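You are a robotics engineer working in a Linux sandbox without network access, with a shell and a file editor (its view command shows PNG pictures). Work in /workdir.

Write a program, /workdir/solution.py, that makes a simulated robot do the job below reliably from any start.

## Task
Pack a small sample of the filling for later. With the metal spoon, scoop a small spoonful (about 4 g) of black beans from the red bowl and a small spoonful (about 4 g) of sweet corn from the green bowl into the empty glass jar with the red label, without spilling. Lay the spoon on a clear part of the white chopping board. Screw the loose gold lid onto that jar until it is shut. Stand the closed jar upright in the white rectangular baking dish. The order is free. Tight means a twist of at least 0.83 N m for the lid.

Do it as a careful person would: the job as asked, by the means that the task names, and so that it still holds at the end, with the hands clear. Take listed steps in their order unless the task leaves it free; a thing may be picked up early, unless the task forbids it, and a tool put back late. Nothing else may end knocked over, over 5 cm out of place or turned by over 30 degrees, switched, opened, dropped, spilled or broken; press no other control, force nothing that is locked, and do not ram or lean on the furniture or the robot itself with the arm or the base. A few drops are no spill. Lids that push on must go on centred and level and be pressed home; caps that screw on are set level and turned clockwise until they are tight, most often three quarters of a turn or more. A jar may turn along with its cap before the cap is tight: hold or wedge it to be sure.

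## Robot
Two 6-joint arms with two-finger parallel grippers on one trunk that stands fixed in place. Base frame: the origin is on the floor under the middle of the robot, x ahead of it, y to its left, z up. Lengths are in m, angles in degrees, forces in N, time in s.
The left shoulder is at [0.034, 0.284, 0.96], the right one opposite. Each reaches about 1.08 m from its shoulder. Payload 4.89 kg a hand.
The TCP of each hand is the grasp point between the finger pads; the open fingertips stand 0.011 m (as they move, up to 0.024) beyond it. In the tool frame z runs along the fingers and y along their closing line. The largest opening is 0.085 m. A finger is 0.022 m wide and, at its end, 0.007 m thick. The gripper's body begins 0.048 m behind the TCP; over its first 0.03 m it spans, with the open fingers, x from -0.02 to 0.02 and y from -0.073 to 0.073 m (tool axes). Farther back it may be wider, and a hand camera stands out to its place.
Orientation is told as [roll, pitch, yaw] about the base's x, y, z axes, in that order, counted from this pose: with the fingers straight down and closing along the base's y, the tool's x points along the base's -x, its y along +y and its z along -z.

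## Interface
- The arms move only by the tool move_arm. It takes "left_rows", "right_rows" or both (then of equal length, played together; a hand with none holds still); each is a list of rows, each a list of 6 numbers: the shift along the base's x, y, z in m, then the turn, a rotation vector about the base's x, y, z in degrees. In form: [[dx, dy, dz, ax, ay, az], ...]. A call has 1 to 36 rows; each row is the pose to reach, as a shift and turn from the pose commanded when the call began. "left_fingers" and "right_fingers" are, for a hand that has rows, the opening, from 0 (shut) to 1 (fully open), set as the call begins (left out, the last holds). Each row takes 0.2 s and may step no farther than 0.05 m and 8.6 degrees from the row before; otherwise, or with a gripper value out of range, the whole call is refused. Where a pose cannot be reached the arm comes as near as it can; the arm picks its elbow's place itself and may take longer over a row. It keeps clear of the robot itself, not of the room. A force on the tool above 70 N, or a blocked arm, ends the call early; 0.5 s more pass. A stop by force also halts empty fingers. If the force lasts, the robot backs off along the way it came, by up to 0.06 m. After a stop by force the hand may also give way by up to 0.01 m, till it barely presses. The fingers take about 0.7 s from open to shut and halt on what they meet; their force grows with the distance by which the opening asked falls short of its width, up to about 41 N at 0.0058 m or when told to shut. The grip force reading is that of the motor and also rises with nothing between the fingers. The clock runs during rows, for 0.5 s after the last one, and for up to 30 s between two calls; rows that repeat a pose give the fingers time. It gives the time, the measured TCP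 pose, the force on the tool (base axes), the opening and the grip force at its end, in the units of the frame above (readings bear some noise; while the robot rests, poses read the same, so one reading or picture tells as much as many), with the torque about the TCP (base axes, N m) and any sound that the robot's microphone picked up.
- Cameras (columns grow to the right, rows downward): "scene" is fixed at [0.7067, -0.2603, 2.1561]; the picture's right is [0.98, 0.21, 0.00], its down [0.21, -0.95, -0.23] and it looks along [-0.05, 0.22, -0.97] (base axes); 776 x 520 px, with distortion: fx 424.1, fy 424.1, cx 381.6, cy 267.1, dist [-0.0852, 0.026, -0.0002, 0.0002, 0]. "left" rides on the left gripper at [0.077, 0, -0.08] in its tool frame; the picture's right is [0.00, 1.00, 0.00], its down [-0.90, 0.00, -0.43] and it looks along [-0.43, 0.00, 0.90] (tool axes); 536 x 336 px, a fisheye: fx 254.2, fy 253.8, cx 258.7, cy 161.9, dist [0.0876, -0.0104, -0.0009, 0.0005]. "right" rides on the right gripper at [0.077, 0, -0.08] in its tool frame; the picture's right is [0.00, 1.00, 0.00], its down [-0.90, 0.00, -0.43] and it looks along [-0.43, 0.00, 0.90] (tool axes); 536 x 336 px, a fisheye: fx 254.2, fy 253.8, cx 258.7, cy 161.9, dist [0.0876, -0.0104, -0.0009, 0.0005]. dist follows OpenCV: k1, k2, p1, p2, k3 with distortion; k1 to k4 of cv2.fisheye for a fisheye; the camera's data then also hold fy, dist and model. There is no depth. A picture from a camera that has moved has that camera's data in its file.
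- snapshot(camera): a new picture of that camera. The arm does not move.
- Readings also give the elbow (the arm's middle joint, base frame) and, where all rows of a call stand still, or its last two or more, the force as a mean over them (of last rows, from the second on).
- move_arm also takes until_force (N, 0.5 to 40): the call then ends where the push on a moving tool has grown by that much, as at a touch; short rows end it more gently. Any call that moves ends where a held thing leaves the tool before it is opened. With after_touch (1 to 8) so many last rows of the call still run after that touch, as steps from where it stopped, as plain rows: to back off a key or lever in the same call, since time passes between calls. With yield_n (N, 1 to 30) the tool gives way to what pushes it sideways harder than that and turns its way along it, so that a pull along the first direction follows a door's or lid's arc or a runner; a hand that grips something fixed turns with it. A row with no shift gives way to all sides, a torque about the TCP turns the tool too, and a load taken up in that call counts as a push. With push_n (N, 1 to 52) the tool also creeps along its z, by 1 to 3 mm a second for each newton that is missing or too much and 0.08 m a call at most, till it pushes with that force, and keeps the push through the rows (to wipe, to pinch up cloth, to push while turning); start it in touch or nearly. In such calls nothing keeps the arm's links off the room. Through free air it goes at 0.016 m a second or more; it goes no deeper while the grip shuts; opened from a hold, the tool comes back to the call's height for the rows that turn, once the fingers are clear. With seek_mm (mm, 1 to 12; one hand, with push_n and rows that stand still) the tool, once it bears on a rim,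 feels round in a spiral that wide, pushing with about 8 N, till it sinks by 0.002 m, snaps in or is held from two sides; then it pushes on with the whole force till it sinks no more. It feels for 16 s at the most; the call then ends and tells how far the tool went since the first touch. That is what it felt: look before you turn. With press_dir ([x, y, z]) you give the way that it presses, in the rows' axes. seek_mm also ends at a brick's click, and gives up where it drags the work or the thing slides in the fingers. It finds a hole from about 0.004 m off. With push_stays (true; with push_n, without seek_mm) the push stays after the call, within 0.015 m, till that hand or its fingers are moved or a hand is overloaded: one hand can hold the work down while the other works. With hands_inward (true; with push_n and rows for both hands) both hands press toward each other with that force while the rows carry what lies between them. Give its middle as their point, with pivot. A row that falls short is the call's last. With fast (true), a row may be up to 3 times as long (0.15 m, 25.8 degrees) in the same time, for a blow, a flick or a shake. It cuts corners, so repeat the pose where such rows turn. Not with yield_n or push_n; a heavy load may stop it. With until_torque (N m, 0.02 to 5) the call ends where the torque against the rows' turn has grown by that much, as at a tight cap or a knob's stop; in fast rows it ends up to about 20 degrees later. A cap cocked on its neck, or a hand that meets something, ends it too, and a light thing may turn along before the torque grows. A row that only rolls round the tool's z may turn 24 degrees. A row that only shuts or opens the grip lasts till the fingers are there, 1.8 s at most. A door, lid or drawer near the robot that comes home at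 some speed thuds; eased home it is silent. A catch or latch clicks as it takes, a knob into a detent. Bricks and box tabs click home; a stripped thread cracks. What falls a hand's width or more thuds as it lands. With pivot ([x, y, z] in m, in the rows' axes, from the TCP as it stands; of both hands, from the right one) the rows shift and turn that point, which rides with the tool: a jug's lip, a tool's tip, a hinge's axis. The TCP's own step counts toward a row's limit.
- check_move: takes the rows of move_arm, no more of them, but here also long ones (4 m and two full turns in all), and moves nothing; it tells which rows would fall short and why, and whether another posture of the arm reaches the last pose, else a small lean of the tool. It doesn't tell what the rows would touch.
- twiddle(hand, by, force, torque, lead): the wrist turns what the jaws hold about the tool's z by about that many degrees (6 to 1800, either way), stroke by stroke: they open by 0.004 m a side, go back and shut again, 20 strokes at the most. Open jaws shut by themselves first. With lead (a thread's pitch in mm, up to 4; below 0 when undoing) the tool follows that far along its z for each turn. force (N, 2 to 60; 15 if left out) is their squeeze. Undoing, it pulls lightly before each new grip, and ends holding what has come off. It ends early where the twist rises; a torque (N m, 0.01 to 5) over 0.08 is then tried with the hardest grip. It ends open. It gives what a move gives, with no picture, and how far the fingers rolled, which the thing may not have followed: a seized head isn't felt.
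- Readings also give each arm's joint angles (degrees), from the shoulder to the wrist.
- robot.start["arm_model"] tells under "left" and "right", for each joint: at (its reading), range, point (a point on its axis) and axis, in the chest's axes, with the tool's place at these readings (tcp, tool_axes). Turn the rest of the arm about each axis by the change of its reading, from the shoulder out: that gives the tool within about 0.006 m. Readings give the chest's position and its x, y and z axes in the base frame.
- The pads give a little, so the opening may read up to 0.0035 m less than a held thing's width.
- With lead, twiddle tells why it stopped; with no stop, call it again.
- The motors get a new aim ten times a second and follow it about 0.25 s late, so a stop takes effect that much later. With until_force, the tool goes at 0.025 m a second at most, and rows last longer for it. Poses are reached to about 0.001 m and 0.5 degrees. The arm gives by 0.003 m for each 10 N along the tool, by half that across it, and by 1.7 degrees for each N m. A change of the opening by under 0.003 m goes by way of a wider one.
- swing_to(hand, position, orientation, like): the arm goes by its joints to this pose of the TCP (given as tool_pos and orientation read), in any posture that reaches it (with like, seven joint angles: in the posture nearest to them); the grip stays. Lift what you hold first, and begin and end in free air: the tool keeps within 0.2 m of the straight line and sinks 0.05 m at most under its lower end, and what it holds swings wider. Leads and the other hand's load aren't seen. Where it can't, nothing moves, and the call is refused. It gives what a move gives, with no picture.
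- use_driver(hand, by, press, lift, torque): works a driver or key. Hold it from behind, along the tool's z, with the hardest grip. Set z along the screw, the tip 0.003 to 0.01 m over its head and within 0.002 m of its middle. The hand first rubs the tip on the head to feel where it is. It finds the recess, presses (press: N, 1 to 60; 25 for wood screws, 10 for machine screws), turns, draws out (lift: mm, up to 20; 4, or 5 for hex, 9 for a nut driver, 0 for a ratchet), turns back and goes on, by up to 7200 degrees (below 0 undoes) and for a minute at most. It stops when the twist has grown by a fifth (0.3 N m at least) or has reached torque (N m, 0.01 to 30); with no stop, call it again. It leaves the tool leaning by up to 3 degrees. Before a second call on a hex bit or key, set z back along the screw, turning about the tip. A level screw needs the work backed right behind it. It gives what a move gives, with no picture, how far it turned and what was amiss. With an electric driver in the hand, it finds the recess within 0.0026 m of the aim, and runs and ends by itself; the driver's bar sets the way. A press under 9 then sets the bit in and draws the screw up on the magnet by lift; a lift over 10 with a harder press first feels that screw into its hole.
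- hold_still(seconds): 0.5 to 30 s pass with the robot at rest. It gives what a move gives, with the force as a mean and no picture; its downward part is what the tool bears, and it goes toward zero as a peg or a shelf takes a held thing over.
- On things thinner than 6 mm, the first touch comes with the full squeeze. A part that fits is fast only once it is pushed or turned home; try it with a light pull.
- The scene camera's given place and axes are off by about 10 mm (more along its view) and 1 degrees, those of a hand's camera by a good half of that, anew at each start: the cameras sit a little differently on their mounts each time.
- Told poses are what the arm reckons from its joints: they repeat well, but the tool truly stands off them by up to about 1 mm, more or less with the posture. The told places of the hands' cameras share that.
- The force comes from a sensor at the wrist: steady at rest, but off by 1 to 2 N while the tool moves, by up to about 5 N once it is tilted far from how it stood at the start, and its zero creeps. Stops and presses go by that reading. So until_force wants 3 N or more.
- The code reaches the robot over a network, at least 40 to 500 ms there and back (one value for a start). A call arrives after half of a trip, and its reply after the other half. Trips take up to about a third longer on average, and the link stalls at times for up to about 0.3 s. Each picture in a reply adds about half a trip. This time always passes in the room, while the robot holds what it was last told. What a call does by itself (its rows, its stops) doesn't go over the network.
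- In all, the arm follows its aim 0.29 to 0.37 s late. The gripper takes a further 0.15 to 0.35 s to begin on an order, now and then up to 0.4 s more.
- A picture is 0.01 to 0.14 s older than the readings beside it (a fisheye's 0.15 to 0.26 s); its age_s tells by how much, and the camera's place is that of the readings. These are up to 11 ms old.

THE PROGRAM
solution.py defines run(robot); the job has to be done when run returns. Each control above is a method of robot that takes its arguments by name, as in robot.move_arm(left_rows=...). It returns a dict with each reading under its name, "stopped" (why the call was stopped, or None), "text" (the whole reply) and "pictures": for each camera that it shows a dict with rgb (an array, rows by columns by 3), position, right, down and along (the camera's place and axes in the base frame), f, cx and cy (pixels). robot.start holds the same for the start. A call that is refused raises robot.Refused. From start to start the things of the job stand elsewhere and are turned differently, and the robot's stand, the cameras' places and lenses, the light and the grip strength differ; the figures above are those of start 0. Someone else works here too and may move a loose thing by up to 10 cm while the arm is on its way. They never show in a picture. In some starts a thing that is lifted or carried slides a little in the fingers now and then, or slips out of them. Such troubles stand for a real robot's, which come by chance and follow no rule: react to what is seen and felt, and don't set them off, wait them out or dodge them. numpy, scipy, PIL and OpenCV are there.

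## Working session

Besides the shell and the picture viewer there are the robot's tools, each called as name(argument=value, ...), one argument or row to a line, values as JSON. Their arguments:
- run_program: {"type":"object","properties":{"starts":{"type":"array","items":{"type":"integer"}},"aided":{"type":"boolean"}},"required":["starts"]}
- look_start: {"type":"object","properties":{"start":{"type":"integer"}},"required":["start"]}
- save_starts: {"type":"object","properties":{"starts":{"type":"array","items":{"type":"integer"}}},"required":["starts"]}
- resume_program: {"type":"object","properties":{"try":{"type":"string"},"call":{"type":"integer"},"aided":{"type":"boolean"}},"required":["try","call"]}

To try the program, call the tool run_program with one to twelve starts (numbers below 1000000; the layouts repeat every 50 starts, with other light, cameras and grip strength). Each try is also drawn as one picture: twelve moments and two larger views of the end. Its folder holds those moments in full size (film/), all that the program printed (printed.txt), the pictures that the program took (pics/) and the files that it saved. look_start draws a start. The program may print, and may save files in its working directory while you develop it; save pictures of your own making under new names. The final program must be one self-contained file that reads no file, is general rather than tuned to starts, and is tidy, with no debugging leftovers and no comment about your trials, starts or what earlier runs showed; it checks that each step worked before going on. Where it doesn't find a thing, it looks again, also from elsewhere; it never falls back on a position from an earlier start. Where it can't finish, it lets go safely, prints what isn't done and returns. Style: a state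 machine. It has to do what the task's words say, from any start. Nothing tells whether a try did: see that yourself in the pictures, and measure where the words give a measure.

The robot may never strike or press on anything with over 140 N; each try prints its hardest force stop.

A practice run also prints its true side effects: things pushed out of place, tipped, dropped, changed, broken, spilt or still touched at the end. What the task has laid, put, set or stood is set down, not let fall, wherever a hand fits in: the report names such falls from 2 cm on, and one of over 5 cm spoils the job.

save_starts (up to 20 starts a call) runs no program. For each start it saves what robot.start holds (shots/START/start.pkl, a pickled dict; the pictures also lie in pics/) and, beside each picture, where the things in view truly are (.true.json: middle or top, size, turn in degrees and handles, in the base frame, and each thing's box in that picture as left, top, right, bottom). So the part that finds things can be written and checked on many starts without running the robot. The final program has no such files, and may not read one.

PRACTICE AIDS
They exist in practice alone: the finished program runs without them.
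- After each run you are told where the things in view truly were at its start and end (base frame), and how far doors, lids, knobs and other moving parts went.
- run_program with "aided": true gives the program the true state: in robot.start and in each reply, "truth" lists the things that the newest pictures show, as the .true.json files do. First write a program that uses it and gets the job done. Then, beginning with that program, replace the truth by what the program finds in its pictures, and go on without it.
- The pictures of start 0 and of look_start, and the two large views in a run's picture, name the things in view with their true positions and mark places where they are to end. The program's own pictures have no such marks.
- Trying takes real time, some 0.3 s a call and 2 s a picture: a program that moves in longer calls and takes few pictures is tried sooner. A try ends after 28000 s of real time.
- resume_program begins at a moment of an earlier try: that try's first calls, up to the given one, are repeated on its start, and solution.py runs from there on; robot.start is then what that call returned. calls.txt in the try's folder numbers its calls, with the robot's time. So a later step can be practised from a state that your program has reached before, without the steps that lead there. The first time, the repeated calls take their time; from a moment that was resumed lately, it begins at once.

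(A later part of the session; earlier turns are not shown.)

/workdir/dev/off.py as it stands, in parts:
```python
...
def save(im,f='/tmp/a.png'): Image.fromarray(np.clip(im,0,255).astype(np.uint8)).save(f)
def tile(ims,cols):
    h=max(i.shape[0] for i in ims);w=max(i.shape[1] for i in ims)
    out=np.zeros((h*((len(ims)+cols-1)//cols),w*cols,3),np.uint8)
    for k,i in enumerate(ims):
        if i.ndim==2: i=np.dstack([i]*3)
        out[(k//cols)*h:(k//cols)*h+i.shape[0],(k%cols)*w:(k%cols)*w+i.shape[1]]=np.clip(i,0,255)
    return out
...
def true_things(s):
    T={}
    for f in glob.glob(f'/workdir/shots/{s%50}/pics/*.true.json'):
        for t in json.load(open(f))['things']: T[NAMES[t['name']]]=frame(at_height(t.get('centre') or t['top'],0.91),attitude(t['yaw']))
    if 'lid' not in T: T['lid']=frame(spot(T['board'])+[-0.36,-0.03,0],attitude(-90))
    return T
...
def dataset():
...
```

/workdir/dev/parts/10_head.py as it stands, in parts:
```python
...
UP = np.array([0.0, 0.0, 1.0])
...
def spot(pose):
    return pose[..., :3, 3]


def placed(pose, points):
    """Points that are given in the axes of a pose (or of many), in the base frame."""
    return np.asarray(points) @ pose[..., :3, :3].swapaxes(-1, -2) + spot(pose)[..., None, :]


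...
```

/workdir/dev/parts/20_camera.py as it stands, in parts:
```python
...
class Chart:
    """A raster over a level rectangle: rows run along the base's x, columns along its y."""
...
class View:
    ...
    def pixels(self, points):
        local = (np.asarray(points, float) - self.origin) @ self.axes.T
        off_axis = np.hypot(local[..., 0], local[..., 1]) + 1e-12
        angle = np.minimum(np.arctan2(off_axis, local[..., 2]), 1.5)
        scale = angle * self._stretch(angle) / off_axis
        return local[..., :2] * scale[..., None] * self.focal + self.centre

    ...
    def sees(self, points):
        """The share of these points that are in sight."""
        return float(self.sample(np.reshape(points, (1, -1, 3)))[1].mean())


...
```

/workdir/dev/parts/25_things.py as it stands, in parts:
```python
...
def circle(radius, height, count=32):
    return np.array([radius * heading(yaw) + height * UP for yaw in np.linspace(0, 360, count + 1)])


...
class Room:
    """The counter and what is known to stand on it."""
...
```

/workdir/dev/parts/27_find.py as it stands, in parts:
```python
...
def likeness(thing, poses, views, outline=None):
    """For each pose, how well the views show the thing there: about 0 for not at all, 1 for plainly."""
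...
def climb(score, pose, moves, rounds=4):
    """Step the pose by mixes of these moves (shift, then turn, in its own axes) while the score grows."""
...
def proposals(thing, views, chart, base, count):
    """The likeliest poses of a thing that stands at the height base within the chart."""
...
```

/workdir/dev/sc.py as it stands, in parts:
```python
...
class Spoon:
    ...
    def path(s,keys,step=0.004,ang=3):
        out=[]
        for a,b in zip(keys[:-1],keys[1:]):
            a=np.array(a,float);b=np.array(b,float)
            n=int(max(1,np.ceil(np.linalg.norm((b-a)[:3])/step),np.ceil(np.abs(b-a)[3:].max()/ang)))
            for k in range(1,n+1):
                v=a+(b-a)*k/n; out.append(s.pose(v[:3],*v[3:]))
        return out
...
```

```bash
cd /workdir; cat >> dev/off.py <<'E'
def overlay(v,thing,pose,col=(0,255,255),im=None,scale=1,outline=None):
    im=cv2.resize(v.rgb,None,fx=scale,fy=scale,interpolation=cv2.INTER_CUBIC) if im is None else im
    o=thing.outline if outline is None else outline
    for p in v.pixels(placed(pose,o.mean(1))): cv2.circle(im,tuple(int(round(x)) for x in ((p+0.5)*scale-0.5)*8),6,col,-1,cv2.LINE_AA,3)
    return im
E
cat > /tmp/t9.py <<'E'
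import sys,os; sys.path.insert(0,'/workdir/dev')
exec(open('/workdir/dev/off.py').read())
D=dataset(); room=Room(0.91); ch=Chart((0.38,-0.58),(1.1,0.72),0.0025)
moves=[(0.002, 0, 0, 0, 0, 0), (0, 0.002, 0, 0, 0, 0),(0, 0, 0, 0, 0, 1.5)]
ims=[]
for n in ('jar','spoon'):
    th=getattr(room,n)
    for k in (68,52,54,50):
        vs=D[k];T=true_things(k)[n]; sv=vs[:8]
        fits=[climb(lambda P:likeness(th,P,sv),p,moves[:2+(len(th.yaws)>1)]) for p in proposals(th,sv,ch,0.91,6)]
        print(n,k,spot(T)[:2],[(tuple(spot(p)[:2].round(2).tolist()),round(s,2)) for p,s in fits])
        if k==68:
          for v in sv[:7]:
            if v.sees(spot(T)+0.02*UP)>0 and len(ims)<(5 if n=='jar' else 10):
              c=v.pixels(spot(T)+UP*th.outline[...,2].mean())*3; im=overlay(v,th,T,scale=3); ims.append(cv2.getRectSubPix(im,(320,320),tuple(map(float,c))))
save(tile(ims,5))
E
python3 /tmp/t9.py
```

```text
jar 68 [0.664 0.045] [((0.67, 0.05), 0.41), ((0.75, -0.59), 0.41), ((1.09, 0.33), 0.23), ((0.69, -0.55), 0.2), ((1.09, -0.24), 0.2), ((0.74, -0.54), 0.24)]
jar 52 [0.636 0.082] [((0.64, 0.08), 0.4), ((1.1, 0.32), 0.24), ((0.7, -0.56), 0.22), ((0.52, 0.39), 0.19), ((0.71, 0.54), 0.16), ((1.08, -0.26), 0.15)]
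jar 54 [0.576 0.081] [((0.58, 0.08), 0.4), ((1.06, 0.33), 0.25), ((0.71, -0.58), 0.28), ((0.65, -0.56), 0.21), ((1.09, -0.24), 0.13), ((0.62, -0.16), 0.17)]
jar 50 [0.566 0.024] [((0.57, 0.02), 0.36), ((0.64, -0.18), 0.19), ((1.1, 0.39), 0.16), ((0.67, -0.19), 0.17), ((0.78, -0.58), 0.27), ((0.73, -0.53), 0.19)]
spoon 68 [0.562 0.578] [((1.04, -0.09), 0.58), ((0.94, -0.0), 0.49), ((1.04, -0.17), 0.56), ((1.04, -0.13), 0.58), ((0.4, -0.4), 0.41), ((0.86, -0.01), 0.47)]
spoon 52 [0.518 0.526] [((1.04, -0.09), 0.58), ((0.52, 0.52), 0.6), ((0.95, -0.01), 0.48), ((0.86, -0.01), 0.45), ((1.04, -0.12), 0.54), ((0.87, -0.54), 0.69)]
spoon 54 [0.576 0.582] [((0.81, -0.55), 0.66), ((0.99, -0.09), 0.56), ((0.58, 0.59), 0.59), ((0.9, -0.0), 0.45), ((0.81, -0.01), 0.43), ((0.79, -0.0), 0.44)]
spoon 50 [0.528 0.421] [((0.53, 0.42), 0.6), ((0.99, -0.06), 0.52), ((0.91, -0.06), 0.47), ((0.85, 0.2), 0.44), ((1.09, -0.14), 0.57), ((0.89, -0.06), 0.45)]
```

View /tmp/a.png

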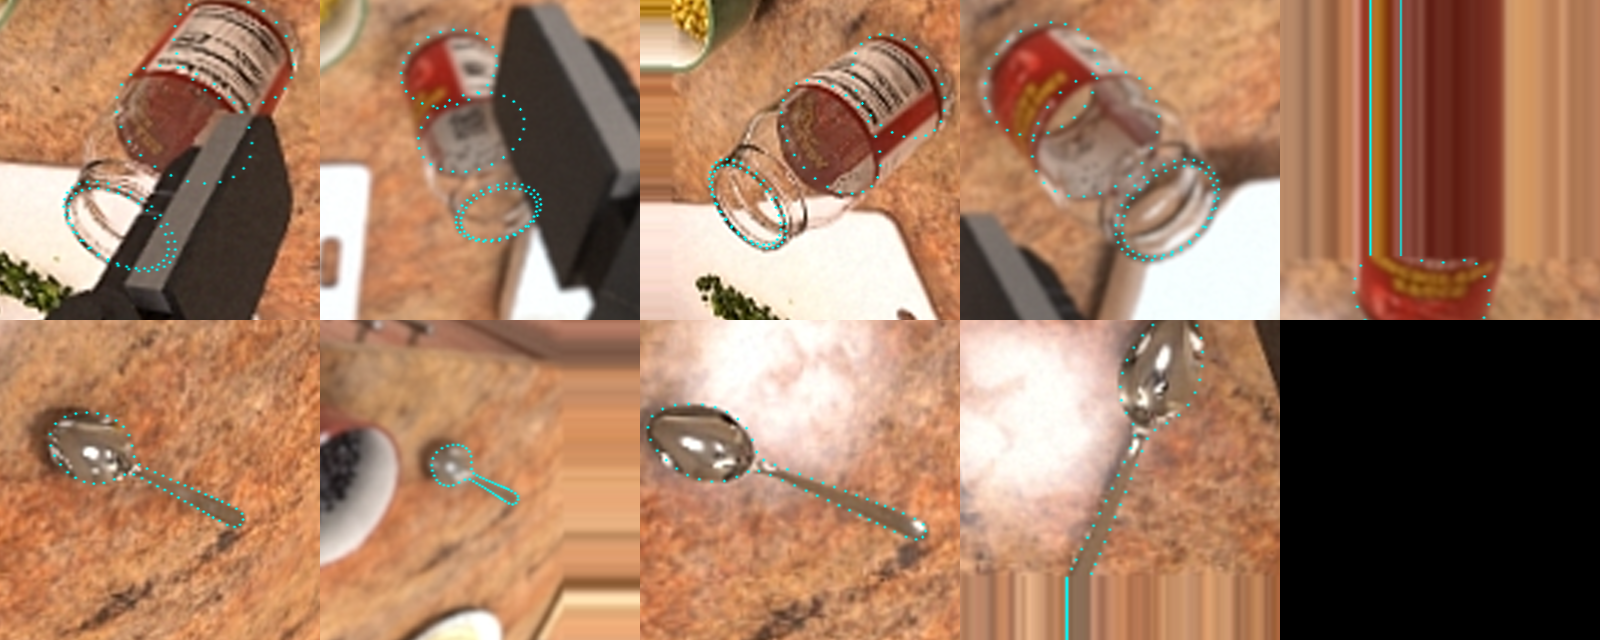

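```bash
cd /workdir; ls; ls dev dev/parts runs | head -120; wc -l dev/parts/*.py; cat dev/parts/10_head.py
```

```text
dev
pics
runs
shots
solution.py
start0
dev:
cam0.py
collect.py
crop.py
e1.py
e2.py
e3.py
e4.py
e5.py
e6.py
e7.py
kin.py
lib0.py
logger.py
mont.py
off.py
parts
sc.py

dev/parts:
10_head.py
20_camera.py
25_things.py
27_find.py
30_arm.py

runs:
002_start3
003_start12
004_start17
005_start15
005_start17
006_start17
007_start17
008_start13
009_start17
010_start3
012_start50
012_start52
013_start51
013_start54
013_start55
013_start57
013_start58
013_start60
013_start62
013_start66
013_start68
013_start69
  121 dev/parts/10_head.py
  204 dev/parts/20_camera.py
  143 dev/parts/25_things.py
   98 dev/parts/27_find.py
  275 dev/parts/30_arm.py
  841 total
"""Spoon beans and corn into a jar, lay the spoon on the board, shut the jar, stand it in the dish.

The job is a state machine (class Job).  Both hand cameras calibrate themselves on the
pattern of the counter; every thing is found in their pictures and looked at again just
before it is used.  The left hand picks the spoon up and passes it to the right hand,
which scoops, pours and lays it down.  The left hand holds the jar while the right hand
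screws the lid on.  Lengths are in m, angles in degrees, forces in N, masses in g.
A pose is a 4 x 4 matrix in the base frame.
"""
import itertools
import time

import cv2
import numpy as np
from scipy import ndimage
from scipy.optimize import least_squares, minimize
from scipy.spatial.transform import Rotation, Slerp

UP = np.array([0.0, 0.0, 1.0])
FINGERS_DOWN = np.diag([-1.0, 1.0, -1.0])


class Trouble(Exception):
    """A step cannot be done as things stand."""


class OutOfReach(Trouble):
    """No pose or route keeps within the joints' ranges and clear of the room."""


class Slipped(Trouble):
    """What a hand held has left it."""


# ---------------------------------------------------------------- geometry

def frame(position=(0.0, 0.0, 0.0), axes=np.eye(3)):
    pose = np.eye(4)
    pose[:3, :3], pose[:3, 3] = axes, position
    return pose


def spot(pose):
    return pose[..., :3, 3]


def placed(pose, points):
    """Points that are given in the axes of a pose (or of many), in the base frame."""
    return np.asarray(points) @ pose[..., :3, :3].swapaxes(-1, -2) + spot(pose)[..., None, :]


def shifted(pose, shift):
    return frame(shift) @ pose


def raised(pose, height):
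    return shifted(pose, height * UP)


def drawn_back(pose, distance):
    return pose @ frame((0.0, 0.0, -distance))


def attitude(yaw, pitch=0.0, roll=0.0):
    """Axes whose x heads along yaw and dips by pitch, rolled about that x."""
    return Rotation.from_euler("ZYX", [yaw, pitch, roll], degrees=True).as_matrix()


def aim(yaw, dip, roll=0.0):
    """Tool axes: the fingers head along yaw and dip; with no roll the camera is on top."""
    return attitude(yaw, dip, roll) @ np.array([[0.0, 0.0, 1.0], [0.0, -1.0, 0.0], [1.0, 0.0, 0.0]])


def heading(yaw):
    return np.array([np.cos(np.radians(yaw)), np.sin(np.radians(yaw)), 0.0])


def bearing(vector):
    return float(np.degrees(np.arctan2(vector[1], vector[0])))


def wrap(degrees):
    return (degrees + 180.0) % 360.0 - 180.0


def at_height(xy, z):
    return np.array([xy[0], xy[1], z], float)


def apart(a, b):
    """Distance between two places as seen from above."""
    return float(np.hypot(a[0] - b[0], a[1] - b[1]))


def strides(poses):
    """Lengths and turns of the steps between successive poses."""
    poses = np.asarray(poses)
    cosine = (np.einsum("nij,nij->n", poses[1:, :3, :3], poses[:-1, :3, :3]) - 1) / 2
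    return np.linalg.norm(np.diff(spot(poses), axis=0), axis=1), np.degrees(np.arccos(np.clip(cosine, -1, 1)))


def between(poses, marks, wanted):
    """Poses at the wanted marks, along a way that passes the given poses at their marks."""
    poses, wanted = np.asarray(poses), np.clip(wanted, marks[0], marks[-1])
    result = np.tile(np.eye(4), (len(wanted), 1, 1))
    result[:, :3, :3] = Slerp(marks, Rotation.from_matrix(poses[:, :3, :3]))(wanted).as_matrix()
    result[:, :3, 3] = np.column_stack([np.interp(wanted, marks, values) for values in spot(poses).T])
    return result


def paced(poses, step, swing):
    """Marks that count the steps along a way, where a step may be that long and turn that far."""
    lengths, turns = strides(poses)
    return np.r_[0.0, np.cumsum(np.maximum(lengths / step, turns / swing) + 1e-6)]


def subdivided(poses, step=0.015, swing=6.0):
    marks = paced(poses, step, swing)
    return between(poses, marks, np.union1d(marks, np.arange(0.0, marks[-1])))
```

```bash
cd /workdir; cat dev/parts/20_camera.py
```

```text
# ---------------------------------------------------------------- cameras

def smooth(image, sigma):
    return cv2.GaussianBlur(np.asarray(image, np.float32), (0, 0), sigma)


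def ramp(values, zero, one):
    return np.clip((values - zero) / (one - zero), 0, 1)


def edge_field(rgb):
    """Per pixel, a vector at twice the angle of the colour edge there; its length nears 1 on strong edges."""
    logs = np.log(smooth(rgb, 0.7) + 25)
    channels = np.dstack([logs.mean(2), 2.5 * (logs[..., 0] - logs[..., 1]), 2 * (logs[..., 1] - logs[..., 2])])
    down, across = np.gradient(channels, axis=(0, 1))
    tensor = smooth(np.dstack([(down * down).sum(2), (across * across).sum(2), (down * across).sum(2)]), 0.7)
    energy = tensor[..., 0] + tensor[..., 1]
    energy += 4 * np.median(energy) + 1e-4
    return np.dstack([tensor[..., 0] - tensor[..., 1], -2 * tensor[..., 2]]) / energy[..., None]


def tints_of(rgb):
    """Per pixel, how far it is of each colour that matters here, from 0 to 1."""
    red, green, blue = np.moveaxis(np.log(rgb.astype(np.float32) + 6), 2, 0)
    warmth, yellowness = red - green, green - blue
    light = np.log((rgb.mean(2, dtype=np.float32) + 6) / np.float32(np.median(rgb) + 6))
    return {"red": ramp(warmth - 0.5 * yellowness, 0.3, 0.5),
            "green": ramp(yellowness - warmth, 0.1, 0.25) * ramp(warmth, 0.28, 0.18),
            "yellow": ramp(yellowness - warmth, 0.15, 0.45),
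            "black": ramp(light, -0.5, -0.9),
            "grey": ramp(warmth + yellowness, 0.6, 0.35),
            "white": ramp(light, 0.1, 0.35) * ramp(warmth + yellowness, 0.55, 0.35)}


class Chart:
    """A raster over a level rectangle: rows run along the base's x, columns along its y."""

    def __init__(self, low, high, step):
        self.low, self.step = np.array(low[:2], float), step
        self.shape = tuple(np.round((np.array(high[:2]) - self.low) / step).astype(int) + 1)

    @classmethod
    def around(cls, centre, reach, step):
        return cls(np.array(centre[:2]) - reach, np.array(centre[:2]) + reach, step)

    def place(self, cell):
        return self.low + self.step * np.asarray(cell, float)

    def cell(self, xy):
        return (np.asarray(xy, float)[..., :2] - self.low) / self.step

    def points(self, z):
        xy = self.place(np.moveaxis(np.indices(self.shape), 0, -1))
        return np.dstack([xy, np.full(self.shape, z)])


class View:
    """A fisheye picture of a hand camera, with the place that it was taken from."""

    def __init__(self, picture, hand, mount_error, robot_balls):
        self.hand, self.rgb = hand, np.ascontiguousarray(picture["rgb"], np.uint8)
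        self.focal = np.array([picture["f"], picture.get("fy", picture["f"])])
        self.centre = np.array([picture["cx"], picture["cy"]])
        self.lens = np.asarray(picture["dist"], float)[:4]
        self.told_origin = np.array(picture["position"], float)
        self.told_axes = np.array([picture["right"], picture["down"], picture["along"]], float)
        self.mount_with(mount_error)
        self.free_depth = self._free_depth(robot_balls)
        self.edges, self.tints = edge_field(self.rgb), tints_of(self.rgb)

    def mount_with(self, error):
        """Correct the told place by a shift and a rotation vector in the camera's axes."""
        self.origin = self.told_origin + error[:3] @ self.told_axes
        self.axes = Rotation.from_rotvec(error[3:]).as_matrix() @ self.told_axes

    def _free_depth(self, balls):
        """For each pixel, how far it sees before the robot or the lens's dark corners are in the way."""
        rows, columns = self.rgb.shape[:2]
        local = self.local_rays(np.moveaxis(np.mgrid[1.5:rows:4, 1.5:columns:4][::-1], 0, -1))
        offsets = balls[:, :3] - self.origin
        distances = np.linalg.norm(offsets, axis=1)
        ahead = local @ self.axes @ offsets.T
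        covered = (ahead > 0) & (distances ** 2 - ahead ** 2 < (balls[:, 3] + 0.003) ** 2)
        depth = np.where(covered & (distances > 0.05), distances + balls[:, 3], 9.0).min(-1)
        depth[local[..., 2] < 0.48] = 0
        return cv2.resize(depth.astype(np.float32), (columns, rows), interpolation=cv2.INTER_NEAREST)

    def _stretch(self, angle):
        return 1 + np.polyval(np.r_[self.lens[::-1], 0.0], angle * angle)

    def pixels(self, points):
        local = (np.asarray(points, float) - self.origin) @ self.axes.T
        off_axis = np.hypot(local[..., 0], local[..., 1]) + 1e-12
        angle = np.minimum(np.arctan2(off_axis, local[..., 2]), 1.5)
        scale = angle * self._stretch(angle) / off_axis
        return local[..., :2] * scale[..., None] * self.focal + self.centre

    def local_rays(self, pixels):
        flat = (np.asarray(pixels, float) - self.centre) / self.focal
        radius = np.linalg.norm(flat, axis=-1, keepdims=True) + 1e-12
        angle = radius
        for _ in range(10):
            angle = radius / self._stretch(angle)
        return np.concatenate([flat / radius * np.sin(angle), np.cos(angle)], -1)

    def on_level(self, local_rays, z):
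        """Where these rays meet the level z."""
        rays = local_rays @ self.axes
        return self.origin + rays * ((z - self.origin[2]) / rays[..., 2])[..., None]

    def sample(self, points, image=None):
        """The picture's values at these points (a 2-d array of them), and which are in sight."""
        where = self.pixels(points).astype(np.float32)
        image = self.rgb if image is None else image
        values = cv2.remap(image, where, None, cv2.INTER_LINEAR, borderMode=cv2.BORDER_REPLICATE)
        free = cv2.remap(self.free_depth, where, None, cv2.INTER_NEAREST)
        return values.astype(np.float32), np.linalg.norm(points - self.origin, axis=-1) < free

    def sees(self, points):
        """The share of these points that are in sight."""
        return float(self.sample(np.reshape(points, (1, -1, 3)))[1].mean())


def fine_pattern(view, points):
    """The counter's grain as this view shows it at the charted points, and where it is sharp."""
    rgb, seen = view.sample(points)
    grey = np.log(rgb.sum(2) + 30)
    offset = points - view.origin
    seen &= np.linalg.norm(offset, axis=2) < -1.6 * offset[..., 2]
    grain = smooth(grey, 0.8) - smooth(grey, 4)
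    return np.tanh(grain / 0.08) * seen, seen


def peak_offset(score, peak):
    """Sub-cell place of a peak that does not lie on the border."""
    i, j = peak
    lines = (score[i - 1:i + 2, j], score[i, j - 1:j + 2])
    return np.array([0.5 * (a - c) / min(a - 2 * b + c, -1e-9) for a, b, c in lines])


def match_patterns(chart, first, second, reach, half=14):
    """Pairs of places where two charted patterns show the same bit of counter."""
    (image_a, seen_a), (image_b, seen_b) = first, second
    usable = cv2.erode((seen_a & seen_b).astype(np.uint8), np.ones((2 * half + 5,) * 2))
    edge = half + reach
    pairs = []
    for i, j in itertools.product(*(range(edge, size - edge, 20) for size in chart.shape)):
        patch = image_a[i - half:i + half + 1, j - half:j + half + 1]
        if not usable[i, j] or patch.std() < 0.1:
            continue
        area = image_b[i - edge:i + edge + 1, j - edge:j + edge + 1]
        score = cv2.matchTemplate(area, patch, cv2.TM_CCOEFF_NORMED)
        peak = np.unravel_index(score.argmax(), score.shape)
        if score[peak] > 0.55 and 0 < min(peak) and max(peak) < 2 * reach:
            shift = np.array(peak) + peak_offset(score, peak) - reach
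            pairs.append([chart.place([i, j]), chart.place(shift + [i, j])])
    return np.array(pairs)


def calibrate(views, counter_guess, doubt):
    """Fit the mount errors of the cameras and the counter's height, so that the views agree.

    Returns the errors by hand, the height and, by hand, how many matches bear the fit out.
    """
    hands = sorted({view.hand for view in views})
    chart = Chart((0.34, -0.72), (1.2, 0.84), 0.0015)
    spread = np.r_[np.tile([0.005] * 3 + [0.012] * 3, len(hands)), doubt]
    fit = np.zeros(len(spread))

    def adopt(values):
        for view in views:
            start = 6 * hands.index(view.hand)
            view.mount_with((values * spread)[start:start + 6])
        return counter_guess + values[-1] * spread[-1]

    def misfits(values):
        z = adopt(values)
        return [(a.on_level(rays_a, z) - b.on_level(rays_b, z))[:, :2] for a, b, rays_a, rays_b in links]

    def residuals(values):
        return np.r_[np.concatenate(misfits(values)).ravel() / 0.0005, 0.5 * values]

    for reach, scales in ((22, (8.0, 2.0)), (4, (1.0,))):
        z = adopt(fit)
        points = chart.points(z)
        patterns = [fine_pattern(view, points) for view in views]
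        links = []
        for (a, pattern_a), (b, pattern_b) in itertools.combinations(zip(views, patterns), 2):
            pairs = match_patterns(chart, pattern_a, pattern_b, reach)
            if len(pairs) >= 5:
                places = np.dstack([pairs, np.full(pairs.shape[:2], z)])
                links.append((a, b, a.local_rays(a.pixels(places[:, 0])), b.local_rays(b.pixels(places[:, 1]))))
        if not links:
            raise Trouble("the cameras find no pattern on the counter")
        for scale in scales:
            fit = least_squares(residuals, fit, loss="cauchy", f_scale=scale, max_nfev=25).x
    support = dict.fromkeys(hands, 0)
    for (a, b, _, _), misfit in zip(links, misfits(fit)):
        if a.hand == b.hand:
            support[a.hand] += int((np.linalg.norm(misfit, axis=1) < 0.001).sum())
    errors = {hand: (fit * spread)[6 * k:6 * k + 6] for k, hand in enumerate(hands)}
    return errors, adopt(fit), support
```

```bash
cd /workdir; cat dev/parts/25_things.py dev/parts/27_find.py
```

```text
# ---------------------------------------------------------------- things

def circle(radius, height, count=32):
    return np.array([radius * heading(yaw) + height * UP for yaw in np.linspace(0, 360, count + 1)])


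def strokes(*lines, longest=0.012):
    """Lines through points, cut into short strokes: an array of pairs of points."""
    pieces = []
    for a, b in itertools.chain(*(zip(line, line[1:]) for line in map(np.asarray, lines))):
        cuts = np.linspace(a, b, int(np.ceil(np.linalg.norm(b - a) / longest)) + 1)
        pieces += zip(cuts, cuts[1:])
    return np.array(pieces)


def mirrored(line, *signs):
    return [np.asarray(line) * sign for sign in ((1, 1, 1),) + signs]


def dots(half_length, half_width, height, count=5):
    return np.array([(x, y, height) for x in np.linspace(-half_length, half_length, count)
                     for y in np.linspace(-half_width, half_width, count)])


QUARTERS = ((1, -1, 1), (-1, 1, 1), (-1, -1, 1))


class Thing:
    """A thing on the counter or in a hand.  Its axes begin at the middle of its foot."""

    name = ""
    blocks = ()         # upright rounded boxes that cover it: half length, half width, rounding, height
    outline = ()        # strokes along which a picture shows an edge
    colours = ()        # tint, points that show it, weight
    yaws = (0,)         # the turns in which it looks different
    thinnest = 0.0      # a grip narrower than this has lost it

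    def __init__(self):
        self.rest, self.carrier = None, None

    @property
    def pose(self):
        return self.carrier.pose @ self.carrier.hold if self.carrier else self.rest

    @property
    def place(self):
        return spot(self.pose)

    @property
    def yaw(self):
        return bearing(self.pose[:3, 0])


class Bowl(Thing):
    def __init__(self, name, radius, height, tint, filling):
        super().__init__()
        self.name, self.radius, self.height = name, radius, height
        self.blocks = [(0, 0, radius, height)]
        self.outline = strokes(circle(radius - 0.0038, height, 40), circle(radius, height - 0.001, 40))
        self.colours = [(tint, circle(radius - 0.0015, height), 0.3), (filling, dots(0.015, 0.015, height - 0.025), 0.3)]


class Jar(Thing):
    name, radius, height, mouth = "jar", 0.038, 0.158, 0.023
    blocks = [(0, 0, radius, 0.125), (0, 0, 0.031, 0.163)]
    balls = np.array([(0, 0, z, 0.038) for z in (0.038, 0.08, 0.125)]
                     + [(*point, 0.012) for point in circle(0.026, 0.012, 8)])
    outline = strokes(circle(0.0244, height, 32), circle(0.0272, height - 0.001, 32),
                      circle(radius, 0.084, 24), circle(radius, 0.012, 24))
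    colours = [("red", circle(0.025, 0.07), 0.1)]
    thinnest = 0.045


class Lid(Thing):
    name, radius, height = "lid", 0.0305, 0.0145
    blocks = [(0, 0, radius, height)]
    balls = np.array([(*point, 0.008) for point in circle(0.023, 0.008, 8)])
    outline = strokes(circle(0.0295, 0.0135), circle(0.0242, height))
    colours = [("yellow", circle(0.026, height), 0.3), ("yellow", circle(0.038, 0.012), -0.3)]
    thinnest = 0.04


class Spoon(Thing):
    name = "spoon"
    blocks = [(0.08, 0.004, 0.015, 0.018)]
    balls = np.array([(-0.04, 0, 0.007, 0.007), (-0.01, 0, 0.012, 0.007), (0.02, 0, 0.016, 0.007),
                      (0.052, 0, 0.016, 0.016), (0.078, 0, 0.016, 0.016)])
    edge = np.array([(-0.0945, 0, 0.003), (-0.093, 0.004, 0.003), (-0.088, 0.006, 0.002), (-0.07, 0.006, 0.002),
                     (-0.05, 0.0052, 0.005), (-0.025, 0.0043, 0.009), (0, 0.0035, 0.0135), (0.025, 0.003, 0.017),
                     (0.031, 0.0035, 0.016), (0.035, 0.008, 0.0145), (0.04, 0.0135, 0.014), (0.046, 0.017, 0.014),
                     (0.053, 0.019, 0.014), (0.06, 0.0195, 0.014), (0.067, 0.019, 0.014), (0.074, 0.0172, 0.014),
                     (0.081, 0.0145, 0.014), (0.087, 0.011, 0.014), (0.092, 0.0062, 0.014), (0.0945, 0, 0.014)])
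    outline = strokes(*mirrored(edge, (1, -1, 1)), longest=0.009)
    colours = [("grey", dots(0.018, 0.01, 0.012) + (0.062, 0, 0), 0.1)]
    yaws = range(0, 360, 4)
    thinnest = 0.003


class Board(Thing):
    name, height = "board", 0.009
    blocks = [(0.19, 0.126, 0.01, height)]
    outline = strokes(*mirrored([(0, 0.136, height), (0.19, 0.136, height), (0.2, 0.126, height), (0.2, 0, height)],
                                *QUARTERS), longest=0.02)
    colours = [("white", dots(0.18, 0.12, height, 7), 0.3)]
    yaws = range(0, 180, 3)


class Dish(Thing):
    name, height, floor = "dish", 0.06, 0.006
    blocks = [(0.115, 0.08, 0.025, height), (0.15, 0.04, 0.015, height)]
    outline = strokes(*mirrored([(x, y, 0.06) for x, y in ((0, 0.104), (0.113, 0.104), (0.131, 0.096), (0.139, 0.078),
                                                           (0.139, 0.062), (0.16, 0.048), (0.165, 0.038), (0.165, 0))],
                                *QUARTERS), longest=0.016)
    colours = [("white", dots(0.125, 0.09, height, 7), 0.3)]
    yaws = range(0, 180, 3)


class Room:
    """The counter and what is known to stand on it."""

    def __init__(self, counter):
        self.counter = counter
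        self.beans = Bowl("bean bowl", 0.062, 0.074, "red", "black")
        self.corn = Bowl("corn bowl", 0.056, 0.072, "green", "yellow")
        self.jar, self.lid, self.spoon, self.board, self.dish = Jar(), Lid(), Spoon(), Board(), Dish()
        self.things = [self.beans, self.corn, self.jar, self.lid, self.spoon, self.board, self.dish]

    def clearance(self, balls, ignore=()):
        """For each set of balls, its least distance from the counter and the things that stand there."""
        centres = balls[..., :3]
        least = centres[..., 2] - self.counter
        for thing in self.things:
            if thing.rest is None or thing.carrier or thing in ignore:
                continue
            local = (centres - thing.place) @ thing.pose[:3, :3]
            for half_length, half_width, rounding, height in thing.blocks:
                beyond = np.maximum(np.abs(local[..., :2]) - (half_length, half_width), 0)
                aside, above = np.hypot(beyond[..., 0], beyond[..., 1]) - rounding, local[..., 2] - height
                outside = np.hypot(np.maximum(aside, 0), np.maximum(above, 0))
                least = np.minimum(least, outside + np.minimum(np.maximum(aside, above), 0))
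        return (least - balls[..., 3]).min(-1)


# ---------------------------------------------------------------- finding things

def likeness(thing, poses, views, outline=None):
    """For each pose, how well the views show the thing there: about 0 for not at all, 1 for plainly."""
    outline = thing.outline if outline is None else outline
    ends = placed(poses, outline[:, 0]), placed(poses, outline[:, 1])
    middles = (ends[0] + ends[1]) / 2
    marks = [(tint, placed(poses, points), weight) for tint, points, weight in thing.colours]
    sums, shares = np.zeros((2, 1 + len(marks), len(poses)))
    nearest = min(np.linalg.norm(spot(poses[0]) - view.origin) for view in views)
    for view in views:
        trust = (nearest / np.linalg.norm(spot(poses[0]) - view.origin)) ** 2
        step = view.pixels(ends[1]) - view.pixels(ends[0])
        angle = 2 * np.arctan2(step[..., 1], step[..., 0])
        field, seen = view.sample(middles, view.edges)
        found = [(field[..., 0] * np.cos(angle) + field[..., 1] * np.sin(angle), seen)]
        found += [view.sample(points, view.tints[tint]) for tint, points, _ in marks]
        sums += trust * np.array([(values * seen).mean(1) for values, seen in found])
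        shares += trust * np.array([seen.mean(1) for _, seen in found])
    return np.array([1.0] + [weight for _, _, weight in marks]) @ (sums / np.maximum(shares, 0.6))


def climb(score, pose, moves, rounds=4):
    """Step the pose by mixes of these moves (shift, then turn, in its own axes) while the score grows."""
    mixes = np.array(list(itertools.product((0, -1, 1), repeat=len(moves)))) @ np.array(moves, float)
    best = None
    for size in 0.5 ** np.arange(rounds):
        steps = np.tile(np.eye(4), (len(mixes), 1, 1))
        steps[:, :3, 3] = size * mixes[:, :3]
        steps[:, :3, :3] = Rotation.from_rotvec(size * mixes[:, 3:], degrees=True).as_matrix()
        for _ in range(6):
            scores = score(pose @ steps)
            pose, best = pose @ steps[scores.argmax()], scores.max()
            if scores.argmax() == 0:
                break
    return pose, float(best)


def charted(views, chart, z, layer):
    """What the views show on a level, as a mean that favours the near ones; layer reads one view."""
    points = chart.points(z)
    total, weights = 0.0, 0.0
    for view in views:
        values, seen = layer(view, points)
        weight = (seen / np.linalg.norm(points - view.origin, axis=2) ** 2)[..., None]
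        total, weights = total + np.atleast_3d(values) * weight, weights + weight
    return (total / (weights + 1.0)).astype(np.float32)


def edge_layer(view, points):
    """The edge field, with its angles counted from the base's x."""
    field, seen = view.sample(points, view.edges)
    along_x, along_y = np.gradient(view.pixels(points), axis=(0, 1))
    half = 0.5 * np.arctan2(field[..., 1], field[..., 0])
    x = np.cos(half) * along_y[..., 1] - np.sin(half) * along_y[..., 0]
    y = np.sin(half) * along_x[..., 0] - np.cos(half) * along_x[..., 1]
    angle = 2 * np.arctan2(y, x)
    return np.hypot(field[..., 0], field[..., 1])[..., None] * np.dstack([np.cos(angle), np.sin(angle)]), seen


def proposals(thing, views, chart, base, count):
    """The likeliest poses of a thing that stands at the height base within the chart."""
    reach = int(np.abs(thing.outline[..., :2]).max() * 1.25 / chart.step) + 5
    wide = Chart(chart.low - reach * chart.step, chart.place(np.array(chart.shape) - 1 + reach), chart.step)
    middles, steps = thing.outline.mean(1), np.diff(thing.outline, axis=1)[:, 0]
    angles = 2 * np.arctan2(steps[:, 1], steps[:, 0])
    layers = []
    for level in np.unique(middles[:, 2] // 0.02):
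        pick = middles[:, 2] // 0.02 == level
        field = smooth(charted(views, wide, base + middles[pick, 2].mean(), edge_layer), 0.6)
        for axis, wave in enumerate((np.cos, np.sin)):
            layers.append((field[..., axis], middles[pick],
                           lambda yaw, wave=wave, pick=pick: wave(angles[pick] + 2 * np.radians(yaw)) / len(middles)))
    for tint, points, weight in thing.colours:
        image = charted(views, wide, base + points[0, 2], lambda view, at: view.sample(at, view.tints[tint]))
        layers.append((image[..., 0], points, lambda yaw, share=weight / len(points): np.full(len(points), share)))
    rows, columns = chart.shape
    best, best_yaw = np.full(chart.shape, -9, np.float32), np.zeros(chart.shape)
    for yaw in thing.yaws:
        score = np.zeros(chart.shape, np.float32)
        for image, points, weights in layers:
            cells = np.round((points @ attitude(yaw).T)[:, :2] / chart.step).astype(int) + reach
            for (i, j), weight in zip(cells, itertools.cycle(weights(yaw).astype(np.float32))):
                score += weight * image[i:i + rows, j:j + columns]
        best_yaw[score > best], best = yaw, np.maximum(score, best)
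    peaks = np.argwhere(best == ndimage.maximum_filter(best, 9))
    peaks = sorted(map(tuple, peaks), key=lambda peak: -best[peak])[:count]
    return [frame(at_height(chart.place(peak), base), attitude(best_yaw[peak])) for peak in peaks]


def find(thing, views, chart, base, count=5):
    """The pose within the chart at which the views show the thing best, and its likeness."""
    moves = [(0.002, 0, 0, 0, 0, 0), (0, 0.002, 0, 0, 0, 0)] + [(0, 0, 0, 0, 0, 1.5)] * (len(thing.yaws) > 1)
    fits = [climb(lambda poses: likeness(thing, poses, views), pose, moves)
            for pose in proposals(thing, views, chart, base, count)]
    return max(fits, key=lambda fit: fit[1])
```

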